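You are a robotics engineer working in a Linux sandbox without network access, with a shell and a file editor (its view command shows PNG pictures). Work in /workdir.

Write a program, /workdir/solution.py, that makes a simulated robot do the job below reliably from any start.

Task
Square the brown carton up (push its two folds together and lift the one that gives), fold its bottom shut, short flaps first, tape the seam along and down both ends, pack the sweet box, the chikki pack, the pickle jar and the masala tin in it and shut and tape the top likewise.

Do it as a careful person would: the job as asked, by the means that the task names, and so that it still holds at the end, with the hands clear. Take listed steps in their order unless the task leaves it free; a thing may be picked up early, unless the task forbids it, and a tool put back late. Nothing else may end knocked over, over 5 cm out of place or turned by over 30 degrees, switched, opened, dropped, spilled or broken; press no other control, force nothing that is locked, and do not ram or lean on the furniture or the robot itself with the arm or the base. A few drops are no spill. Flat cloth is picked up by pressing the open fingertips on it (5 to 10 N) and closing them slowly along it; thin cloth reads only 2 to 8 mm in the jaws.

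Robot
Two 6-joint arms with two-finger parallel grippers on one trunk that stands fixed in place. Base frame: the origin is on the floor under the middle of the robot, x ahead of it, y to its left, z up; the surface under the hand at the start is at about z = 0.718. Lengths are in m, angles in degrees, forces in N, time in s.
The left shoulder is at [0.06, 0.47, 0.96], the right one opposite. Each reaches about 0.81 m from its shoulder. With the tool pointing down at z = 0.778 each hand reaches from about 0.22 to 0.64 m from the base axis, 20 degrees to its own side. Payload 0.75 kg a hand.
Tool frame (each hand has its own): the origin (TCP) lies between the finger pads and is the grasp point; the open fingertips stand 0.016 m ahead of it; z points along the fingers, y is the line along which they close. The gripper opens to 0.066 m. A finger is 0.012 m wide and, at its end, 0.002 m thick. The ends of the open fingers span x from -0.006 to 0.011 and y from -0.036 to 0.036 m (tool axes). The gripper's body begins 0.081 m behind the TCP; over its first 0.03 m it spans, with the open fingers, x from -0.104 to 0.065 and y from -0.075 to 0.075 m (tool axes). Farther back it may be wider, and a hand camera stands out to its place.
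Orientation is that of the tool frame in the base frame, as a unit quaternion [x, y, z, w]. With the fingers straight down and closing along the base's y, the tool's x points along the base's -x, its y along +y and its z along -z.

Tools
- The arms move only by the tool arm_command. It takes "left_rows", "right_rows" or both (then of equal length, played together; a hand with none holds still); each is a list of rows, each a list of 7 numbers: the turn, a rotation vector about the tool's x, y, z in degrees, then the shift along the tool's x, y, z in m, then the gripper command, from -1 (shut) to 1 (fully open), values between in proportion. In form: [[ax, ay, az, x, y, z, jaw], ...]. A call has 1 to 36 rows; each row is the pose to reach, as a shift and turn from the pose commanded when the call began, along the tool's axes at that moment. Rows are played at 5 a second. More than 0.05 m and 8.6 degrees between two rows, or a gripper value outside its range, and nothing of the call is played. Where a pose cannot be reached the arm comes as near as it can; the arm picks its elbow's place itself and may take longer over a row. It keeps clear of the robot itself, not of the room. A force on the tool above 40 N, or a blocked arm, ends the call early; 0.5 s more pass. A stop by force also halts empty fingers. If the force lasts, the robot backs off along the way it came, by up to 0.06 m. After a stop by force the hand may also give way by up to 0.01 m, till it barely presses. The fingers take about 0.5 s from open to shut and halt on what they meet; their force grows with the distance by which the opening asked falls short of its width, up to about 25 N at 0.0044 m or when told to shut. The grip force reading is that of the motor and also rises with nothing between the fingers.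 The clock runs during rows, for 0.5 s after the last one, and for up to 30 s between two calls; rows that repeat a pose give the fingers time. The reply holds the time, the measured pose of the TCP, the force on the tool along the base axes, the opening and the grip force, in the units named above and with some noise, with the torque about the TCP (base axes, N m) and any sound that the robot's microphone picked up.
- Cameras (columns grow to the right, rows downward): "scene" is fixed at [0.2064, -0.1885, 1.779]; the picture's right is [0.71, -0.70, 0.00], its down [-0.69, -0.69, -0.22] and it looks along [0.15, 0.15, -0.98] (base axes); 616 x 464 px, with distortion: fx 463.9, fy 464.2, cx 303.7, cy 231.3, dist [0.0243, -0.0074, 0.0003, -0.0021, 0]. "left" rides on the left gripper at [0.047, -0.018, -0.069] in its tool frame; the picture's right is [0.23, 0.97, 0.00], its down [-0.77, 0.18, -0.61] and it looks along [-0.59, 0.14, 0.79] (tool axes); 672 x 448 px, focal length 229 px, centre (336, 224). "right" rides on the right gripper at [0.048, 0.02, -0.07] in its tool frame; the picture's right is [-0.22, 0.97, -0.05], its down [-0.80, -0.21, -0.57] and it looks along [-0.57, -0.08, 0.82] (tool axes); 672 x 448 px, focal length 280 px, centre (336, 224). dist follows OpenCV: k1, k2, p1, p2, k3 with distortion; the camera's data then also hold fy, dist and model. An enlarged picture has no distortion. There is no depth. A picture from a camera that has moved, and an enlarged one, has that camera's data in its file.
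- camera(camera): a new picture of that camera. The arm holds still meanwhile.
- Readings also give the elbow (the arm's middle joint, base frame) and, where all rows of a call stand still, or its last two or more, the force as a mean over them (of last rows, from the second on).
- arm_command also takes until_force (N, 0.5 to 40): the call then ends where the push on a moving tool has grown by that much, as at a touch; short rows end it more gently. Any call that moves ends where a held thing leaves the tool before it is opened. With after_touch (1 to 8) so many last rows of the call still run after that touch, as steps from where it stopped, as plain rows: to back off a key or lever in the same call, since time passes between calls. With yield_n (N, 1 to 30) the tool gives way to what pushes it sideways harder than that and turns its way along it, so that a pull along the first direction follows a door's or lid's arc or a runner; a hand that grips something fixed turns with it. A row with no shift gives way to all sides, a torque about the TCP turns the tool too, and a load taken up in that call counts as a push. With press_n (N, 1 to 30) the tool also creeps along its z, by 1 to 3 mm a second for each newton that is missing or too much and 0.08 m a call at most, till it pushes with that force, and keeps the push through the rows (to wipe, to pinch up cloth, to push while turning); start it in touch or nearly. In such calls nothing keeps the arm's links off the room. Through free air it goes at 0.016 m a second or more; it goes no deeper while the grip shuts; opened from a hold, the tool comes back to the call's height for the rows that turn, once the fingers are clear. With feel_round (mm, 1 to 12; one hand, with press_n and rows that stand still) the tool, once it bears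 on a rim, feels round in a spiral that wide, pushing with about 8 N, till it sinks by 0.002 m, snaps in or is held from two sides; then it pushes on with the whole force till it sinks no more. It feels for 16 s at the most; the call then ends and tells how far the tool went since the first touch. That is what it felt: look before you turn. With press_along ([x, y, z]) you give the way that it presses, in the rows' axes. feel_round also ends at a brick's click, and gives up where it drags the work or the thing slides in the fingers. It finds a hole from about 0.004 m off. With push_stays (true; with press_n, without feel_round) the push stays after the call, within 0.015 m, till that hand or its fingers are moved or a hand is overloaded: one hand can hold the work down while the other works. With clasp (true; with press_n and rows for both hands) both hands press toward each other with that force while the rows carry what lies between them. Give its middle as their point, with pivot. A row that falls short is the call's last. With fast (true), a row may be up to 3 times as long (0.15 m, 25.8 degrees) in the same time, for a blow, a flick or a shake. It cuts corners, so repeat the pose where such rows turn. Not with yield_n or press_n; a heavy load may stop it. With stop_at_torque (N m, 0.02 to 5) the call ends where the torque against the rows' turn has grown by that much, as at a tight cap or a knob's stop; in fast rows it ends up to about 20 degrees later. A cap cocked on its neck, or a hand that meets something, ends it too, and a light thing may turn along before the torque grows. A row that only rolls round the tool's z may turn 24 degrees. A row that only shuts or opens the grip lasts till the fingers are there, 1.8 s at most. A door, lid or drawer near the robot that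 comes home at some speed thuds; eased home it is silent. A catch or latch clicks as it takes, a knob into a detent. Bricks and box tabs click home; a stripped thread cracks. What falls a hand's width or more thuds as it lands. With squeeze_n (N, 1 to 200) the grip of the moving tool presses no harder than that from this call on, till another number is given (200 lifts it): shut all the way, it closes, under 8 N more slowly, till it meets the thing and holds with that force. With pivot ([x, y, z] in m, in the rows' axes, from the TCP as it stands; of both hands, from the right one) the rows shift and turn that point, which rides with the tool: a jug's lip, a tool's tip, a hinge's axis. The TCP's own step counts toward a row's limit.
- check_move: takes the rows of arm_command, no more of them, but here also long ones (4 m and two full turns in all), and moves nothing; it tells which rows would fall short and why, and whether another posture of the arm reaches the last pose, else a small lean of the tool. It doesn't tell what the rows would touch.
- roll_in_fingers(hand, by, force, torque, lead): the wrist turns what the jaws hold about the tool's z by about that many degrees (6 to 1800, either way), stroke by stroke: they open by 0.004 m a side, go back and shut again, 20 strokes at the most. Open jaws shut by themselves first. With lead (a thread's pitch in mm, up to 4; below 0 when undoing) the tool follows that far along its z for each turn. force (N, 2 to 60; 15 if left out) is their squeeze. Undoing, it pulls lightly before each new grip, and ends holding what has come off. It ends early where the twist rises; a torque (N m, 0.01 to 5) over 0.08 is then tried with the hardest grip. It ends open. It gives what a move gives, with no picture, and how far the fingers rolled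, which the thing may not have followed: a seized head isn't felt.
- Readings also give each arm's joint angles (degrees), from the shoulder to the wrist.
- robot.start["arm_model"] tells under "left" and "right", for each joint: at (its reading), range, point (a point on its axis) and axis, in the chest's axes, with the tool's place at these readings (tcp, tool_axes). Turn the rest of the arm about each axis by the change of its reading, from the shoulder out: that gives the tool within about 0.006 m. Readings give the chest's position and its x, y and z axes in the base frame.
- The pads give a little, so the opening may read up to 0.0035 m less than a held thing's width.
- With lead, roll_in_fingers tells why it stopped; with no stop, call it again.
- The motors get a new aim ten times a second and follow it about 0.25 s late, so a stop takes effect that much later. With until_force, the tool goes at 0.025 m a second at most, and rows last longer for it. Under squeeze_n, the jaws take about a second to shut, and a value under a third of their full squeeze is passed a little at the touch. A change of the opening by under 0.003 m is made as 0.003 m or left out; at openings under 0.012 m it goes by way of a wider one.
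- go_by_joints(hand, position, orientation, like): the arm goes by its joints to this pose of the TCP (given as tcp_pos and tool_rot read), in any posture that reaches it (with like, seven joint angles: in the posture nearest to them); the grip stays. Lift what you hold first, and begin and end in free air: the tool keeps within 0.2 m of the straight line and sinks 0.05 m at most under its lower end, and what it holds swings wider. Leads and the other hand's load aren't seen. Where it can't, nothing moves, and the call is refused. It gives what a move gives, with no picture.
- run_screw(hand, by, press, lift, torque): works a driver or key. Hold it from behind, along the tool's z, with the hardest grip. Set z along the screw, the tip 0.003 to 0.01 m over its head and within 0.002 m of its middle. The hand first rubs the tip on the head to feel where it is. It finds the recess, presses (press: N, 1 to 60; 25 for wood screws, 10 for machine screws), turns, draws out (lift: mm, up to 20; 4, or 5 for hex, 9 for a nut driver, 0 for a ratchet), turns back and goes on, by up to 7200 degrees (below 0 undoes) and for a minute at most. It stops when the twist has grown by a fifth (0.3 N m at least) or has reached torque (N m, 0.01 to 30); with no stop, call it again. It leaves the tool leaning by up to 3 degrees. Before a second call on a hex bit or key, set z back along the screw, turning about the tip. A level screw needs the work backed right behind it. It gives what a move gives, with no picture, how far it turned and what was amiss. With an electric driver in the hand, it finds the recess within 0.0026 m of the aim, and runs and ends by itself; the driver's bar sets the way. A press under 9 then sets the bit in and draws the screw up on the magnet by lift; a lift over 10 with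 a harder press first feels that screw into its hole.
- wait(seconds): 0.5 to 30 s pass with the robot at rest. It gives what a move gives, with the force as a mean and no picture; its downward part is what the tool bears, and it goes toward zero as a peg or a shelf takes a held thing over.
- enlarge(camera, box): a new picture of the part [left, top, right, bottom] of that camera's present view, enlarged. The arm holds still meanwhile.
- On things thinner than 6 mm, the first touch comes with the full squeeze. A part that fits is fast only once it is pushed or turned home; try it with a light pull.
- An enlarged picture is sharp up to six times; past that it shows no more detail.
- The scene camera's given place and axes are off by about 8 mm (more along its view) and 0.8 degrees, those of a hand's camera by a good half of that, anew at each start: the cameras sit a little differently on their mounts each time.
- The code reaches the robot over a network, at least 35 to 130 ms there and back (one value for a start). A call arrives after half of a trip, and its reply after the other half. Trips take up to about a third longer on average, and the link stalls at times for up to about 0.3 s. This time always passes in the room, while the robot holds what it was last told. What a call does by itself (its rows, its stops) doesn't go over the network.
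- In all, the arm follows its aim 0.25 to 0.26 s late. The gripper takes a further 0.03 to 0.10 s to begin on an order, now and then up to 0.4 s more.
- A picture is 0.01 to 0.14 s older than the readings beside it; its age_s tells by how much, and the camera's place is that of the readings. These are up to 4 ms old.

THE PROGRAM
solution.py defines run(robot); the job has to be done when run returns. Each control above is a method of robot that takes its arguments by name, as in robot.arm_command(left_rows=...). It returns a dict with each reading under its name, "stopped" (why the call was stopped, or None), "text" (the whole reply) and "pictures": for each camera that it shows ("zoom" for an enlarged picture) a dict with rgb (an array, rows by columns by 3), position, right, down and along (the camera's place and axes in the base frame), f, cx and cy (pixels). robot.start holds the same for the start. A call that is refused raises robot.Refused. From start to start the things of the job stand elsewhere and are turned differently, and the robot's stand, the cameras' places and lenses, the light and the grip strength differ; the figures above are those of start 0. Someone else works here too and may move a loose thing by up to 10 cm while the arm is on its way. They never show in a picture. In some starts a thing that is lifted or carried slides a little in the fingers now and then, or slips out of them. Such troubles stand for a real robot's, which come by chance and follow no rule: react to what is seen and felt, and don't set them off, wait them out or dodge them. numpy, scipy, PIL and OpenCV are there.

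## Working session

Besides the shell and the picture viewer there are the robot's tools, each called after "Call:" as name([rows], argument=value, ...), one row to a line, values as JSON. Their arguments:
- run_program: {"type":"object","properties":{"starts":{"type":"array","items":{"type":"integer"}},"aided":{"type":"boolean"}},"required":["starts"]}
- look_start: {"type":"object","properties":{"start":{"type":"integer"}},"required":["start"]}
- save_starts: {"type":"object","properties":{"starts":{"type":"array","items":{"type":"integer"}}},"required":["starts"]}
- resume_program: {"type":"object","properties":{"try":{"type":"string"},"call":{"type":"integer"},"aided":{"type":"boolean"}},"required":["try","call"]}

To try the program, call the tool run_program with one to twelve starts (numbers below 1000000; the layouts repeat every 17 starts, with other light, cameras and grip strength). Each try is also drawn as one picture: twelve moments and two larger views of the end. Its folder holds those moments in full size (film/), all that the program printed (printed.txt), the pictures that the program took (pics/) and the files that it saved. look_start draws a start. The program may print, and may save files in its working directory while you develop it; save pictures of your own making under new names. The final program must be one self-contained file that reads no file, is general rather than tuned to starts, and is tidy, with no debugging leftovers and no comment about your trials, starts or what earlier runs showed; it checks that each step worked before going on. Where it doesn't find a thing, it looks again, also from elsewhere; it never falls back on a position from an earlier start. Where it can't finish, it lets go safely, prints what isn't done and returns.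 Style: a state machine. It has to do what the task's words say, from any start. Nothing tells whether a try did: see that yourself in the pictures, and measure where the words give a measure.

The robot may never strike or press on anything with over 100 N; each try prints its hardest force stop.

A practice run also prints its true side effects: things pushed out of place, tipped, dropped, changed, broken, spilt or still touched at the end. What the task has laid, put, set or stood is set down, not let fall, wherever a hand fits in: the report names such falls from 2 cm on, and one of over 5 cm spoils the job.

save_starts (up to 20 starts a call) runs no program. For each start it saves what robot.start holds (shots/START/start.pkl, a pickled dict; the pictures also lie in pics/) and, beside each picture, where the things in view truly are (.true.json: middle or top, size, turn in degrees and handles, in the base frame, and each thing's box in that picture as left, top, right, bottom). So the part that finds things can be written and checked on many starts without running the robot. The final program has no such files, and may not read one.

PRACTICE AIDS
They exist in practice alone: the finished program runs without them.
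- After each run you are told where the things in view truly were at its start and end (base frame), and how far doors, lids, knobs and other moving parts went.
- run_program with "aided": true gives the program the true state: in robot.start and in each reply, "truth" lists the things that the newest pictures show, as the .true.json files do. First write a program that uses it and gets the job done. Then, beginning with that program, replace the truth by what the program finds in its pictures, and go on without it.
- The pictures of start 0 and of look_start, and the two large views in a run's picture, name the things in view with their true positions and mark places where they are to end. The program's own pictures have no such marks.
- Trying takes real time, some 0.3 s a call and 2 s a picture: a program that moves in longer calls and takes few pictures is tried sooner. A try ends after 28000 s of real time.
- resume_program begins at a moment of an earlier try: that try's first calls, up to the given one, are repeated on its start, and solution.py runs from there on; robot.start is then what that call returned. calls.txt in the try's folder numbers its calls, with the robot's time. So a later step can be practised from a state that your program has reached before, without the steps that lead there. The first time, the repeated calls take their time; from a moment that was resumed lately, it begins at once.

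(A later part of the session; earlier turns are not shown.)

View /workdir/tmp/a.png

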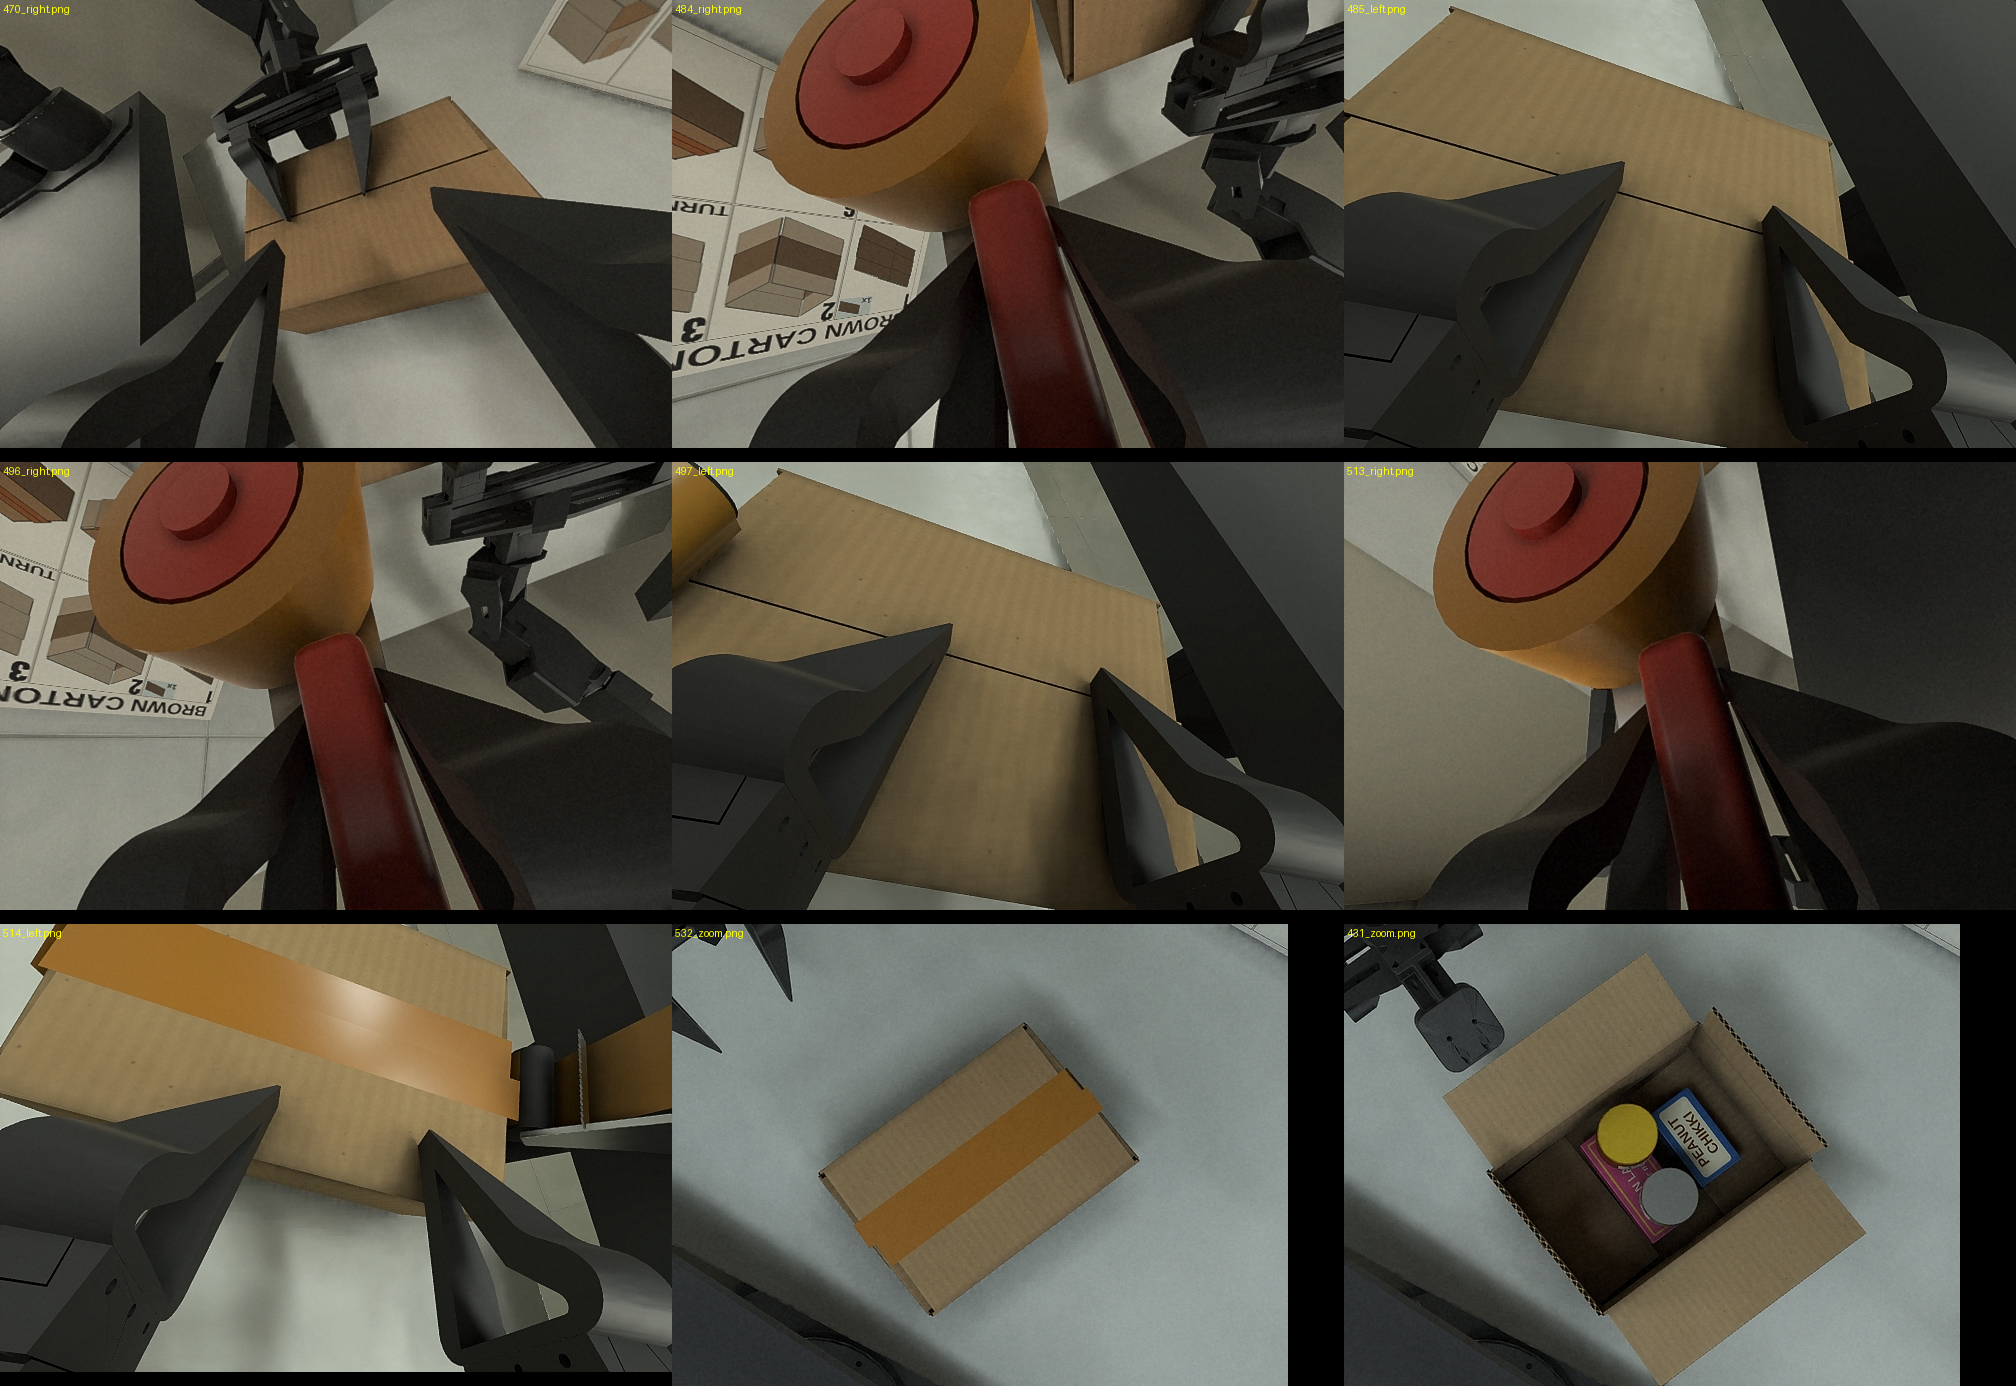

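```bash
cd /workdir && for r in 018 019 025 036 044 058 059; do echo "## $r"; cat runs/${r}_start2/log.txt | sed -e 's/tilt=90//; s/BBF=90?* //; s/FBF=90?* //;s/LBF=90?* //;s/RBF=93?* //' | cut -c1-135 | head -${N:-34}; done | head -190
```

```text
## 018
[71] free LW 37.1 brown carton c=[0.433, 0.001, 0.716] yaw=-87.0 tilt=1 z=[0.711, 0.72]
[72] on LW 37.2 brown carton c=[0.434, 0.001, 0.716] yaw=-87.0 tilt=1 z=[0.711, 0.72]
[73] 3 R tip [ 0.445 -0.174  0.116] err [ 1.  -0.9  1.7] [ 0.4 -0.  -0.4] F [-1. -6. -4.] w 0.0659 q [32 30 90 16 55 23]
[73] 50 LW 51.3 brown carton c=[0.434, 0.002, 0.716] yaw=-87.0 tilt=1 z=[0.711, 0.72]
[74] 3 R tip [ 0.441 -0.128  0.143] err [ 0.3 -0.2  2.9] [ 0.6  0.2 -0.5] F [-11. -12.   3.] w 0.0659 q [36 32 81 14 61 29]
[74] 70 LW 72.3 brown carton c=[0.434, 0.001, 0.716] yaw=-87.0 tilt=2 z=[0.711, 0.721]
[75] 2 R tip [ 0.439 -0.082  0.152] err [0.8 0.6 2.9] [ 0.5 -0.  -0.4] F [-12. -14.   3.] w 0.0659 q [41 37 71 13 66 35]
[75] 88 LW 91.6 brown carton c=[0.434, 0.001, 0.717] yaw=-87.0 tilt=2 z=[0.711, 0.722]
[76]  R tip [ 0.439 -0.079  0.152] err [1.  3.3 2.7] [ 0.5  0.1 -0.4] F [-4. -7. 16.] w 0.0659 q [41 37 70 13 66 35]
[76] pressed LW 92.7 brown carton c=[0.434, 0.001, 0.717] yaw=-87.0 tilt=2 z=[0.711, 0.722]
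[77] left away LW 90.7 brown carton c=[0.434, 0.002, 0.713] yaw=-87.0 tilt=0 z=[0.711, 0.715]
[77]  R tip [ 0.439 -0.078  0.149] err [0.7 4.1 0.5] [ 0.5  0.1 -0.4] F [-2. -4. 16.] w 0.0659 q [41 37 70 13 66 35]
[80] MARK sq
[81]  R tip [ 0.437 -0.047  0.145] err [ 0.4  4.1 -1.4] [ 0.8  0.2 -0.1] F [-7. -9. 11.] w 0.0659 q [44 42 62 13 68 38]
[81] 100 LW 103.8 brown carton c=[0.434, 0.002, 0.713] yaw=-87.0 tilt=0 z=[0.711, 0.715]
[82]  R tip [ 0.431 -0.021  0.132] err [-3.8  5.2 -8.2] [0.5 0.8 0.1] F [-12. -11.   6.] w 0.0659 q [46 47 56 13 70 41]
[82] 110 LW 118.5 brown carton c=[0.431, -0.004, 0.713] yaw=-86.0 tilt=0 z=[0.711, 0.715]
[83]  R tip [ 0.426 -0.003  0.109] err [ -6.8  -1.  -19.7] [-0.7  1.5  0.3] F [-15. -16.   2.] w 0.0659 q [48 52 50 12 72 43]
[83] 120 LW 133.7 brown carton c=[0.429, -0.015, 0.713] yaw=-86.0 tilt=0 z=[0.711, 0.715]
[84]  R tip [0.431 0.015 0.107] err [-0.5 -4.1 -7.3] [-0.7  0.6 -0.2] F [-15. -22.  13.] w 0.0659 q [49 57 41 11 75 45]
[84] 130 LW 135.0 brown carton c=[0.434, 0.001, 0.713] yaw=-86.0 tilt=0 z=[0.711, 0.715]
[86] 110 LW 118.7 brown carton c=[0.431, -0.001, 0.713] yaw=-87.0 tilt=0 z=[0.711, 0.715]
[87] 90 LW 99.2 brown carton c=[0.431, -0.001, 0.713] yaw=-87.0 tilt=0 z=[0.711, 0.715]
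[88] 80 LW 89.4 brown carton c=[0.431, -0.001, 0.713] yaw=-87.0 tilt=0 z=[0.711, 0.715]
[89] let go LW 80.3 brown carton c=[0.433, -0.001, 0.713] yaw=-86.0 tilt=0 z=[0.711, 0.715]
[90] rest LW 80.3 brown carton c=[0.433, -0.001, 0.713] yaw=-86.0 tilt=0 z=[0.711, 0.715]
## 019
[81] over LW 135.0 brown carton c=[0.433, 0.005, 0.713] yaw=-87.0 tilt=0 z=[0.711, 0.715]
[82] hard LW 135.0 brown carton c=[0.434, 0.005, 0.713] yaw=-87.0 tilt=0 z=[0.711, 0.715]
[84] let go LW 82.1 brown carton c=[0.434, 0.001, 0.713] yaw=-86.0 tilt=0 z=[0.711, 0.715]
[86] MARK tube
[87] red tape gun c=[0.501, -0.437, 0.74] yaw=9.0 tilt=0 z=[0.711, 0.769]
[88]  R tip [ 0.472 -0.457  0.009] err [-2.6  0.   0. ] [-0.1  0.3 -0.2] F [-9. -0.  6.] w 0.0659 q [  0  30 122  22  10 -27]
[89]  R tip [ 0.474 -0.456  0.008] err [-0.8  0.8 -0.5] [ 0.2  0.2 -0.2] F [-5. -0.  5.] w 0.0219 q [  0  30 121  24  10 -29]
[89] red tape gun c=[0.501, -0.434, 0.74] yaw=9.0 tilt=0 z=[0.711, 0.769]
[91]  R tip [ 0.47  -0.456  0.041] err [-4.5  0.2 -7.3] [-0.1  1.2  0.3] F [ 11.   1. -15.] w 0.0219 q [  0  24 122  15  16 -20]
[91] red tape gun c=[0.499, -0.434, 0.767] yaw=10.0 tilt=11 z=[0.71, 0.825]
[92]  R tip [ 0.47  -0.457  0.042] err [-4.4  0.  -6.3] [-0.1  1.2  0.3] F [  9.   0. -14.] w 0.0219 q [  0  24 122  15  16 -20]
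[92] red tape gun c=[0.5, -0.434, 0.768] yaw=10.0 tilt=11 z=[0.71, 0.825] 24.7
[96] red tape gun c=[0.502, -0.434, 0.74] yaw=10.0 tilt=0 z=[0.711, 0.769]
[97] red tape gun c=[0.502, -0.434, 0.74] yaw=10.0 tilt=0 z=[0.711, 0.769]
[98]  R tip [ 0.477 -0.454  0.011] err [-2.4 -0.9  0.3] [ 0.1  0.  -0.4] F [-11.  -1.  10.] w 0.0659 q [ -3  32 133 -16 -26   8]
[99]  R tip [ 0.477 -0.454  0.009] err [-2.3 -0.3 -0.9] [-0.   0.2 -0.4] F [-10.  -2.   9.] w 0.0219 q [ -2  33 133 -15 -26   8]
[99] red tape gun c=[0.505, -0.432, 0.741] yaw=9.0 tilt=1 z=[0.709, 0.773]
[101]  R tip [ 0.475 -0.454  0.042] err [-3.6 -0.3 -8.1] [-0.4  1.1  0.1] F [  9.  -1. -16.] w 0.0219 q [ -2  25 134 -21 -19  13]
[101] red tape gun c=[0.503, -0.431, 0.772] yaw=10.0 tilt=0 z=[0.743, 0.802]
[102]  R tip [ 0.474 -0.454  0.042] err [-4.3 -0.5 -8.2] [-0.5  1.3  0.1] F [  9.  -1. -17.] w 0.0219 q [ -2  25 134 -22 -19  13]
[102] red tape gun c=[0.503, -0.431, 0.772] yaw=10.0 tilt=0 z=[0.743, 0.802] 24.7
[106] red tape gun c=[0.505, -0.429, 0.74] yaw=10.0 tilt=0 z=[0.711, 0.769]
## 025
[86] [[  77.   13.  118.  -71.   34.   15.]
 [  74.   33.  116. -124.   55.   66.]
 [  71.   23.  113. -118.   44.   60.]
 [  55.   16.   90.  -11.   34.  -37.]
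 [  39.   41.   51.   27.   74.  -55.]]
[90] pinched BBF=2 BTF=0 BW=98 FBF=0 FTF=0 LBF=0 LTF=0 LW=82 RBF=-0 RTF=-0 RW=82  c=[0.434, 0.001, 0.713] yaw=-86.0 tilt=0 z=[0.711, 0.
[91] up BBF=0 BTF=0 BW=98 FBF=0 FTF=0? LBF=0 LTF=0 LW=82 RBF=-0 RTF=-0 RW=82  c=[0.386, -0.007, 0.759] yaw=-86.0 tilt=19 z=[0.737, 0.78
[92] turned BBF=-2 BTF=0 BW=98 FBF=0 FTF=0? LBF=0 LTF=0 LW=82 RBF=-0 RTF=-0 RW=82  c=[0.312, -0.033, 0.872] yaw=-88.0  z=[0.816, 0.928]
[93] down BBF=-2 BTF=0 BW=98 FBF=0 FTF=0? LBF=0 LTF=0 LW=82 RBF=-0 RTF=-0 RW=82  c=[0.313, -0.032, 0.845] yaw=-88.0  z=[0.789, 0.9]
[93]  R tip [ 0.466 -0.024  0.218] err [1.1 0.1 3. ] [ 0.2 -0.5  0.2] F [3. 2. 4.] w 0.0025 q [ 39  42  53  27  72 -56]
[95] stood BBF=-1 BTF=0 BW=98 FBF=0 FTF=0? LBF=0 LTF=0 LW=82 RBF=-0 RTF=-0 RW=82  c=[0.313, -0.032, 0.843] yaw=-88.0  z=[0.787, 0.898]
[95] [ 0.389  -0.0405  0.843 ]
[96] MARK stood
[103] 0 BBF=-1 BTF=0? BW=98 FBF=0 FTF=0 LBF=2 LTF=0 LW=82 RBF=1 RTF=-0 RW=82  c=[0.312, -0.046, 0.843] yaw=-78.0  z=[0.787, 0.898]
[104] 10 BBF=-1 BTF=0? BW=104 FBF=0 FTF=0 LBF=6 LTF=0 LW=76 RBF=6 RTF=-0 RW=76  c=[0.309, -0.053, 0.843] yaw=-67.0  z=[0.787, 0.898]
[105] 20 BBF=-1 BTF=0? BW=118 FBF=-0 FTF=0 LBF=6 LTF=0 LW=62 RBF=5 RTF=-0 RW=62  c=[0.306, -0.052, 0.843] yaw=-54.0  z=[0.787, 0.898]
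[106] 30 BBF=-1 BTF=0 BW=127 FBF=-1 FTF=0? LBF=5 LTF=0 LW=53 RBF=5 RTF=-0 RW=53  c=[0.305, -0.051, 0.843] yaw=-46.0  z=[0.787, 0.898]
[107] 45 BBF=-1 BTF=0 BW=136 FBF=-1 FTF=0? LBF=3 LTF=0 LW=44 RBF=4 RTF=-0 RW=44  c=[0.304, -0.051, 0.843] yaw=-37.0  z=[0.787, 0.898]
[108] 60 BBF=-2 BTF=0? BW=142 FBF=-1 FTF=0 LBF=4 LTF=0 LW=38 RBF=4 RTF=-0 RW=38  c=[0.306, -0.047, 0.843] yaw=-33.0  z=[0.787, 0.898]
[109] 75 BBF=-3 BTF=-1 BW=148 FBF=-2 FTF=-0 LBF=4 LTF=0? LW=32 RBF=3 RTF=-0 RW=32  c=[0.31, -0.043, 0.843] yaw=-30.0  z=[0.787, 0.898]
[110] 90 BBF=-4 BTF=-2 BW=150 FBF=-3 FTF=-0 LBF=5 LTF=0? LW=30 RBF=1 RTF=-0 RW=30  c=[0.311, -0.042, 0.843] yaw=-30.0  z=[0.787, 0.898]
[113] rel BBF=-2 BTF=-1 BW=125 FBF=-2 FTF=-0 LBF=2 LTF=0? LW=55 RBF=1 RTF=-0 RW=55  c=[0.322, -0.075, 0.862] yaw=-29.0 tilt=89 z=[0.803
[114] 110 BBF=-4 BTF=-3 BW=149 FBF=-3 FTF=-2 LBF=5 LTF=0? LW=31 RBF=2 RTF=-0 RW=31  c=[0.317, -0.051, 0.843] yaw=-25.0  z=[0.787, 0.898
[114]  L tip [0.397 0.017 0.201] err [ 3.  -5.5 28.8] [-3.  -0.7  1.3] F [-0.  3. 20.] w 0.0507 q [ 45  22  99  57  27 -75]
[114]  R tip [ 0.391 -0.103  0.187] err [ 6.3  1.3 15.5] [ 1.5 -2.  -0.3] F [ 4. -1. 17.] w 0.0505 q [  30   22  102   60   53 -105]
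[116] rel BBF=-2 BTF=-1 BW=126 FBF=-2 FTF=-1 LBF=2 LTF=0? LW=54 RBF=1 RTF=-0 RW=54  c=[0.32, -0.074, 0.869] yaw=-30.0  z=[0.813, 0.925]
[117] MARK short
## 036
[102] (22, 89, -17, 0) LW=82 RBF=3  c=[0.313, -0.032, 0.843] yaw=-88.0   [[0, 1, -1], [1, -1, 1]]
[103] (42, 76, -17, 4) LBF=17 LW=82 RBF=18  c=[0.314, -0.032, 0.843] yaw=-88.0   [[-1, -2, 9], [4, -2, 9]]
[104] (58, 58, -17, 4) BBF=-4 FBF=-4 LBF=42 LW=82 RBF=42  c=[0.312, -0.032, 0.843] yaw=-88.0   [[-2, -2, 4], [1, 0, 7]]
[105] (68, 40, -10, 4) BBF=-7 FBF=-6 LBF=53 LW=83 RBF=55  c=[0.313, -0.033, 0.843] yaw=-89.0   [[-2, -2, 9], [1, 0, 9]]
[106] (72, 24, 3, 4) BBF=-7 FBF=-6 LBF=61 LW=84 RBF=65  c=[0.312, -0.033, 0.843] yaw=-89.0   [[-1, -3, 12], [-1, 3, 12]]
[107] (66, 12, 12, 4) BBF=-2 FTF=2 LBF=83 LW=87 RBF=83  c=[0.308, -0.025, 0.843] yaw=-90.0   [[-3, -2, -3], [-1, 0, -2]]
[108] (55, 2, 20, 5) FTF=2 LBF=94 LW=87 RBF=94  c=[0.308, -0.024, 0.843] yaw=-90.0   [[-2, 0, -7], [0, 0, -2]]
[109] (45, -2, 30, 5) FTF=2 LBF=98 LW=87 RBF=99  c=[0.308, -0.024, 0.843] yaw=-90.0   [[-1, 1, -6], [-1, 0, 0]]
[110] MARK held
[111] (45, 25, 30, 2) FTF=2 LBF=71 LW=88 RBF=64  c=[0.308, -0.024, 0.843] yaw=-90.0   [[-1, 1, -6], [-1, -2, -6]]
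[112] (35, 70, 30, 0) LBF=53 LW=87 RBF=53  c=[0.308, -0.025, 0.843] yaw=-90.0   [[-1, 0, -3], [0, -1, -3]]
[113] (45, 40, 20, 3) LBF=59 LW=87 RBF=53  c=[0.308, -0.025, 0.843] yaw=-90.0   [[-1, 2, -7], [-1, -3, -7]]
[114] (48, 15, 20, 5) LBF=84 LW=87 RBF=81  c=[0.308, -0.025, 0.843] yaw=-90.0   [[0, 2, -9], [-1, -3, -6]]
[115] (45, -2, 30, 5) LBF=98 LW=87 RBF=99  c=[0.308, -0.025, 0.843] yaw=-90.0   [[-1, 1, -6], [-1, 0, -1]]
[116] MARK held
[117] (42, -10, 38, 6) LBF=109 LW=87 RBF=117  c=[0.308, -0.025, 0.843] yaw=-90.0   [[-2, 1, -7], [-1, 0, -2]]
[118] (37, -18, 46, 7) LBF=121 LW=87 RBF=125  c=[0.308, -0.025, 0.843] yaw=-90.0   [[-3, 1, -10], [-1, 3, 2]]
[119] (30, -24, 55, 8) LBF=135 LW=88 RBF=134  c=[0.307, -0.029, 0.843] yaw=-89.0   [[-5, 1, -13], [-2, 5, 4]]
[120] (24, -28, 62, 8) LBF=142 LW=88 RBF=141  c=[0.306, -0.03, 0.843] yaw=-89.0   [[-5, 1, -13], [-2, 7, 5]]
[123] (40, 0, 45, 2) LBF=94 LW=91 RBF=98  c=[0.308, -0.037, 0.843] yaw=-89.0   [[0, 1, -4], [0, -1, -2]]
[124] (40, 30, 35, 0) LBF=75 LW=91 RBF=76  c=[0.308, -0.037, 0.843] yaw=-89.0   [[0, 0, -2], [0, 0, -2]]
[125] (30, 70, 30, 0) LBF=75 LW=91 RBF=76  c=[0.308, -0.037, 0.843] yaw=-89.0   [[-1, 1, -1], [0, -1, -3]]
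[128] MARK short
## 044
[135] 20 LBF=75 LW=91 RBF=76  c=[0.308, -0.037, 0.843] yaw=-89.0   [[0, 0, 1], [-1, 1, 1]]
[136] -10 LBF=107 LW=91 RBF=110  c=[0.308, -0.037, 0.843] yaw=-89.0   [[-1, -1, -2], [-1, 2, -2]]
[137] -22 LBF=125 LW=91 RBF=125  c=[0.308, -0.037, 0.843] yaw=-89.0   [[0, -1, -2], [-1, 2, -1]]
[138] -27 LBF=136 LW=90 RBF=136  c=[0.307, -0.037, 0.843] yaw=-89.0   [[-2, -3, -3], [-1, 4, -2]]
[139] (0.0061, 0.045) LBF=172 LW=89 RBF=133  c=[0.308, -0.037, 0.843] yaw=-89.0   [[-1, -1, -3], [0, 3, -1]]
[140] (0.0061, 0.0063) LBF=172 LW=89 RBF=172  c=[0.31, -0.035, 0.843] yaw=-89.0   [[1, 2, -3], [3, -1, -1]]
[143] free LBF=98 LW=89 RBF=98  c=[0.309, -0.034, 0.843] yaw=-89.0   [[-2, 0, 0], [-1, 0, 1]]
[149] pinched LBF=98 LW=87 RBF=98  c=[0.308, -0.035, 0.843] yaw=-89.0   [[-1, -1, 0], [1, -1, 0]]
[150] turned LBF=98 LW=87 RBF=98  c=[0.359, -0.163, 0.843] yaw=-15.0 tilt=9 [[-1, -1, 0], [1, 0, 0]]
[152] free LBF=98 LW=87 RBF=98  c=[0.358, -0.163, 0.843] yaw=-15.0   [[-1, -1, 0], [0, -1, -1]]
[152] [ 0.3817 -0.09    0.8987]
[157] (22, 89, -17, 0) LBF=98 LW=87 RBF=98  c=[0.359, -0.163, 0.843] yaw=-15.0   [[-1, 0, -1], [-1, 0, 0]]
[158] (42, 76, -17, 5) BBF=13 FBF=16 LBF=98 LW=87 RBF=98  c=[0.359, -0.163, 0.843] yaw=-15.0   [[0, 1, 9], [0, 0, 10]]
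[159] (58, 58, -17, 6) BBF=32 FBF=47 FTF=2 LBF=98 LW=87 RBF=98  c=[0.358, -0.165, 0.843] yaw=-15.0   [[-1, -1, 14], [0, 0, -1]]
[160] (68, 40, -10, 6) BBF=52 BTF=7 FBF=61 FTF=-2 LBF=98 LW=87 RBF=98  c=[0.361, -0.156, 0.843] yaw=-15.0   [[-1, 0, 11], [-1, -3, -5]]
[161] (70, 24, 3, 6) BBF=69 BTF=13 FBF=70 FTF=-2 LBF=98 LW=87 RBF=98  c=[0.363, -0.146, 0.843] yaw=-15.0 tilt=91  [[-1, 0, 3], [0, -2, 
[162] (64, 12, 12, 6) BBF=78 BTF=17 FBF=79 FTF=-2 LBF=98 LW=87 RBF=98  c=[0.365, -0.141, 0.843] yaw=-15.0 tilt=91  [[-1, 0, 0], [-2, -1
[163] (55, 2, 20, 8) BBF=88 BTF=19 FTF=-3 LBF=98 LW=87 RBF=98  c=[0.365, -0.137, 0.843] yaw=-15.0 tilt=91  [[-5, -2, -5], [0, -1, 0]]
[164] (50, 0, 25, 9) BBF=88 BTF=19 FTF=-3 LBF=98 LW=87 RBF=98  c=[0.365, -0.137, 0.843] yaw=-15.0 tilt=91  [[-5, -3, -3], [0, -1, 2]]
[165] (45, 25, 30, 2) BBF=70 BTF=11 FBF=48 LBF=98 LW=87 RBF=98  c=[0.366, -0.137, 0.845] yaw=-16.0 tilt=9 [[-3, 0, -2], [-1, -2, -6]]
[166] (35, 70, 30, 0) BBF=46 BTF=7 FBF=47 LBF=98 LW=87 RBF=98  c=[0.364, -0.143, 0.843] yaw=-16.0   [[-2, 0, -3], [0, -1, -2]]
[170] red tape gun c=[0.501, -0.437, 0.74] yaw=9.0 tilt=0 z=[0.711, 0.769]
[171]  R tip [ 0.476 -0.457  0.01 ] err [-2.4 -1.2 -0.9] [ 0.   0.3 -0.2] F [-8. -1.  6.] w 0.0659 q [ -3  35 136 169  36   3]
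[172]  R tip [ 0.475 -0.457  0.009] err [-2.7 -0.6 -1.5] [ 0.1  0.6 -0.3] F [-8.  0.  7.] w 0.0219 q [ -2  35 136 169  35   4]
[172] gun True [3. 2. 2.] [-127.  -22.   30.] 8.0 0 0.0219
[173] gun True [ 4.  3. -2.] [-125.  -23.   38.] 9.0 7 0.0219
[174] gun True [ 4.  3. -2.] [-126.  -22.   37.] 9.0 7 0.0219
[175]  R tip [ 0.475 -0.456  0.108] err [-2.7 -0.1 -2.9] [-0.4  0.9  0.4] F [  6.  -1. -15.] w 0.0219 q [ -2  13 138 155  16  19]
[175] gun True [ 4.  3. -2.] [-125.  -23.   37.] 9.0 7 0.0219
[177]  R tip [ 0.477 -0.173  0.367] err [-1.7 -0.9 -0.9] [ 0.1  0.5 -0.4] F [-2.  1. -0.] w 0.0219 q [ 27   0  98  34  39 -73]
[177] gun True [ 3.  1. -6.] [-127.  -24.   33.] -2.0 95 0.0219
[179] (-32, 52, 17, 2) BBF=49 BTF=8 FBF=47 LBF=98 LW=87 RBF=98  c=[0.364, -0.143, 0.843] yaw=-16.0   [[-1, 0, 0], [-2, -1, -1]]
[180] (-28, 35, 17, 5) BBF=66 BTF=5 FBF=66 FTF=5 LBF=98 LW=87 RBF=98  c=[0.362, -0.151, 0.843] yaw=-16.0   [[-1, 1, -3], [-2, -1, -1]]
[181] (-18, 18, 19, 7) BBF=83 BTF=8 FBF=83 FTF=2 LBF=98 LW=87 RBF=98  c=[0.363, -0.147, 0.843] yaw=-16.0   [[-1, 1, -9], [-2, -1, -1]]
## 058
[245] hold [ 0.4  2.9  1.7 -0.   0.5 -0.4] 2.7 1
[248] red tape gun c=[0.502, -0.437, 0.74] yaw=9.0 tilt=0 z=[0.711, 0.769]
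[250] red tape gun c=[0.502, -0.437, 0.74] yaw=9.0 tilt=0 z=[0.711, 0.769]
[256] 1 BTF=6 LBF=98 LW=88 RBF=98  c=[0.37, -0.152, 0.843] yaw=-15.0   [[-1, 1, 0], [-1, 0, -1]]
[257] 2 BTF=6 LBF=98 LW=88 RBF=98  c=[0.371, -0.153, 0.843] yaw=-14.0   [[-3, -1, 0], [-1, 0, -1]]
[258] 3 BTF=6 LBF=98 LW=88 RBF=98  c=[0.371, -0.153, 0.912] yaw=-15.0   [[-2, -1, -2], [-1, 0, -2]]
[259] 4 BTF=6 LBF=98 LW=88 RBF=98  c=[0.356, -0.134, 0.907] yaw=-16.0  [[-2, -1, -3], [-1, 0, -3]]
[260] 5 BTF=6 LBF=97 LW=88 RBF=97  c=[0.344, -0.116, 0.897] yaw=-18.0 tilt=89 [[-2, -1, -2], [-1, -1, -2]]
[261] 6 BTF=6 LBF=96 LW=88 RBF=97  c=[0.34, -0.099, 0.881] yaw=-129.0 tilt=89  [[-3, 0, -3], [-1, 0, -3]]
[262] 7 BTF=6 LBF=96 LW=88 RBF=97  c=[0.342, -0.085, 0.868] yaw=163.0 tilt=89  [[-3, -1, -3], [-1, 0, -2]]
[263] 8 BTF=6 LBF=95 LW=88 RBF=96  c=[0.354, -0.074, 0.856] yaw=162.0 tilt=89  [[-3, -1, -4], [-1, 0, -3]]
[264] 9 BTF=6 LBF=95 LW=88 RBF=96  c=[0.384, -0.071, 0.86] yaw=159.0   [[-2, 0, -2], [-1, 0, -2]]
[265] 10 BTF=6 LBF=94 LW=88 RBF=96  c=[0.363, -0.062, 0.769] yaw=159.0   [[-1, 0, 3], [-2, 2, 3]]
[266] 11 BTF=6 LBF=94 LW=88 RBF=96  c=[0.363, -0.062, 0.769] yaw=159.0   [[-1, 0, 1], [0, -1, -1]]
[267] MARK over
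[274] (25, 55, 20) BTF=6 LBF=94? LW=88 RBF=96  c=[0.363, -0.062, 0.769] yaw=159.0   [[-1, -4, 11], [-1, 2, 4]]
[275] (-10, 55, 18) BTF=-23 FTF=-24 LBF=94? LW=88 RBF=96  c=[0.363, -0.062, 0.769] yaw=159.0   [[0, 2, 1], [0, -1, -2]]
[276] (-35, 55, 15) BTF=-40 FTF=-39 LBF=94 LW=88 RBF=96?  c=[0.362, -0.063, 0.769] yaw=159.0   [[-1, -1, 2], [1, 0, 1]]
[277] (-60, 55, 10) BTF=-67 FTF=-66 LBF=94 LW=88 RBF=96?  c=[0.362, -0.062, 0.769] yaw=159.0   [[-2, -1, -5], [1, 0, -3]]
[278] (-80, 55, 10) BTF=-85 FTF=-84 LBF=94 LW=88 RBF=96?  c=[0.362, -0.063, 0.769] yaw=159.0   [[-3, -1, -5], [1, 1, -2]]
[279] (-100, 55, 10) BTF=-102 FTF=-103 LBF=94 LW=88 RBF=96?  c=[0.362, -0.062, 0.769] yaw=159.0   [[-3, -2, -3], [1, 2, -1]]
[280] (-115, 55, 15) BTF=-117 FTF=-120 LBF=94 LW=88 RBF=96?  c=[0.362, -0.063, 0.769] yaw=159.0   [[-3, -2, -2], [0, 1, -1]]
[281] (-125, 55, 15) BTF=-128 FTF=-131 LBF=94 LW=88 RBF=95  c=[0.362, -0.062, 0.769] yaw=159.0   [[-3, 0, -2], [0, 1, 0]]
[282] (-135, 55, 20) BTF=-138 FTF=-141 LBF=94 LW=88 RBF=95  c=[0.362, -0.063, 0.769] yaw=159.0   [[-3, -1, -2], [0, 1, 0]]
[283] (-145, 55, 20) BTF=-149 FTF=-152 LBF=94 LW=88 RBF=95  c=[0.362, -0.063, 0.769] yaw=159.0   [[-2, 0, -1], [0, 0, 0]]
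[284] (-120, 55, 15) BTF=-119 FTF=-123 LBF=94 LW=88 RBF=95  c=[0.362, -0.062, 0.769] yaw=159.0   [[0, 1, 0], [-1, -1, -1]]
[285] (-90, 55, 10) BTF=-91 FTF=-92 LBF=94 LW=88 RBF=95?  c=[0.363, -0.062, 0.769] yaw=159.0   [[0, 1, -1], [0, 0, 0]]
[286] (-60, 55, 10) BTF=-77 FTF=-78 LBF=94 LW=88 RBF=95?  c=[0.363, -0.062, 0.769] yaw=159.0   [[0, 2, -2], [0, -2, 0]]
[287] (-35, 120, 15) BTF=-77 FTF=-78 LBF=94 LW=88 RBF=95?  c=[0.363, -0.062, 0.769] yaw=159.0   [[0, -1, -1], [0, 0, -1]]
[288] MARK splayed
[295]  L tip [0.539 0.379 0.009] err [-1.  -0.7 -0.3] [-0.1 -0.  -0.2] F [-9.  2.  4.] w 0.0458 q [ 12  45  85  -1  49 -76]
[296]  L tip [0.539 0.38  0.08 ] err [-0.5  0.1  0.7] [ 0.1  0.2 -0.2] F [-0.  0. -9.] w 0.0458 q [ 12  37  84  -1  58 -75]
[296] chikki pack c=[0.541, 0.393, 0.795] yaw=90.0 tilt=0 z=[0.782, 0.809]
[298] chikki pack c=[0.423, -0.003, 0.849] yaw=69.0 tilt=14 z=[0.831, 0.868]
## 059
[378] (-22, 54, 0) BTF=-77 FTF=-78 LW=88  c=[0.361, -0.061, 0.769] yaw=158.0   [[0, 1, 0], [0, 2, 2]]
[379] (0, 55, 3) BTF=-77 FTF=-78 LTF=11 LW=88 RTF=10  c=[0.361, -0.061, 0.769] yaw=158.0   [[0, 2, 0], [0, 0, 2]]
[380] (23, 50, 3) BTF=-77 FTF=-78 LTF=26 LW=88 RTF=28  c=[0.361, -0.061, 0.769] yaw=158.0   [[0, 3, -2], [3, -2, 0]]
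[381] (40, 33, 4) BTF=-77 FTF=-78 LTF=53 LW=88 RTF=55  c=[0.361, -0.061, 0.769] yaw=158.0   [[1, 2, -2], [1, -1, 2]]
[382] (46, 12, 5) BTF=-77 FTF=-78 LTF=88 LW=88 RTF=80  c=[0.361, -0.061, 0.769] yaw=158.0   [[2, 1, -3], [-3, 0, -7]]
[383] (44, -5, 5) BTF=-77 FTF=-78 LTF=106 LW=88 RTF=100  c=[0.361, -0.061, 0.769] yaw=158.0   [[2, 1, -3], [-4, 1, -6]]
[384] (36, -27, 5) BTF=-77? FTF=-78 LTF=133 LW=88 RTF=133  c=[0.361, -0.061, 0.769] yaw=158.0   [[-1, 2, -3], [-1, 0, -5]]
[385] (0.0068, 0.007) BTF=-77 FTF=-78? LTF=172 LW=88 RTF=172  c=[0.359, -0.061, 0.769] yaw=159.0   [[-2, 2, -5], [0, 0, -6]]
[386] open BTF=-77 FTF=-78? LTF=136 LW=88 RTF=133  c=[0.359, -0.061, 0.769] yaw=159.0   [[-2, 2, -5], [-1, 0, -6]]
[387] free BTF=-77 FTF=-78 LTF=93 LW=88 RTF=93  c=[0.359, -0.061, 0.769] yaw=159.0   [[-1, 0, -2], [-2, -1, -1]]
[388] MARK short
[394] (-105, 85, 45, 0) BTF=-77 FTF=-78 LTF=93 LW=88? RTF=93  c=[0.359, -0.061, 0.769] yaw=159.0   [[0, 1, -1], [-1, 0, -1]]
[395] (-92, 62, 45, 0) BTF=-75 FTF=-77 LTF=93 LW=88 RTF=93  c=[0.359, -0.061, 0.769] yaw=159.0   [[1, 2, -3], [-1, -2, -2]]
[396] (-72, 60, 45, 3) BTF=-55 FTF=-59 LTF=93 LW=88 RTF=93  c=[0.36, -0.061, 0.769] yaw=159.0   [[-2, -2, 0], [-1, 1, 2]]
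[397] (-50, 57, 45, 4) BTF=-39 FTF=-43 LTF=93 LW=88 RTF=93  c=[0.36, -0.061, 0.769] yaw=159.0   [[-3, -1, 0], [-1, 0, 1]]
[398] (-28, 57, 42, 4) BTF=-23 FTF=-25 LTF=93 LW=88 RTF=93  c=[0.36, -0.062, 0.769] yaw=159.0   [[-1, 0, 1], [0, 0, 3]]
[399] (0, 57, 25, 4) BTF=2 FTF=2 LTF=93 LW=88 RTF=93  c=[0.36, -0.062, 0.769] yaw=159.0   [[-2, 1, -1], [1, 0, 2]]
```

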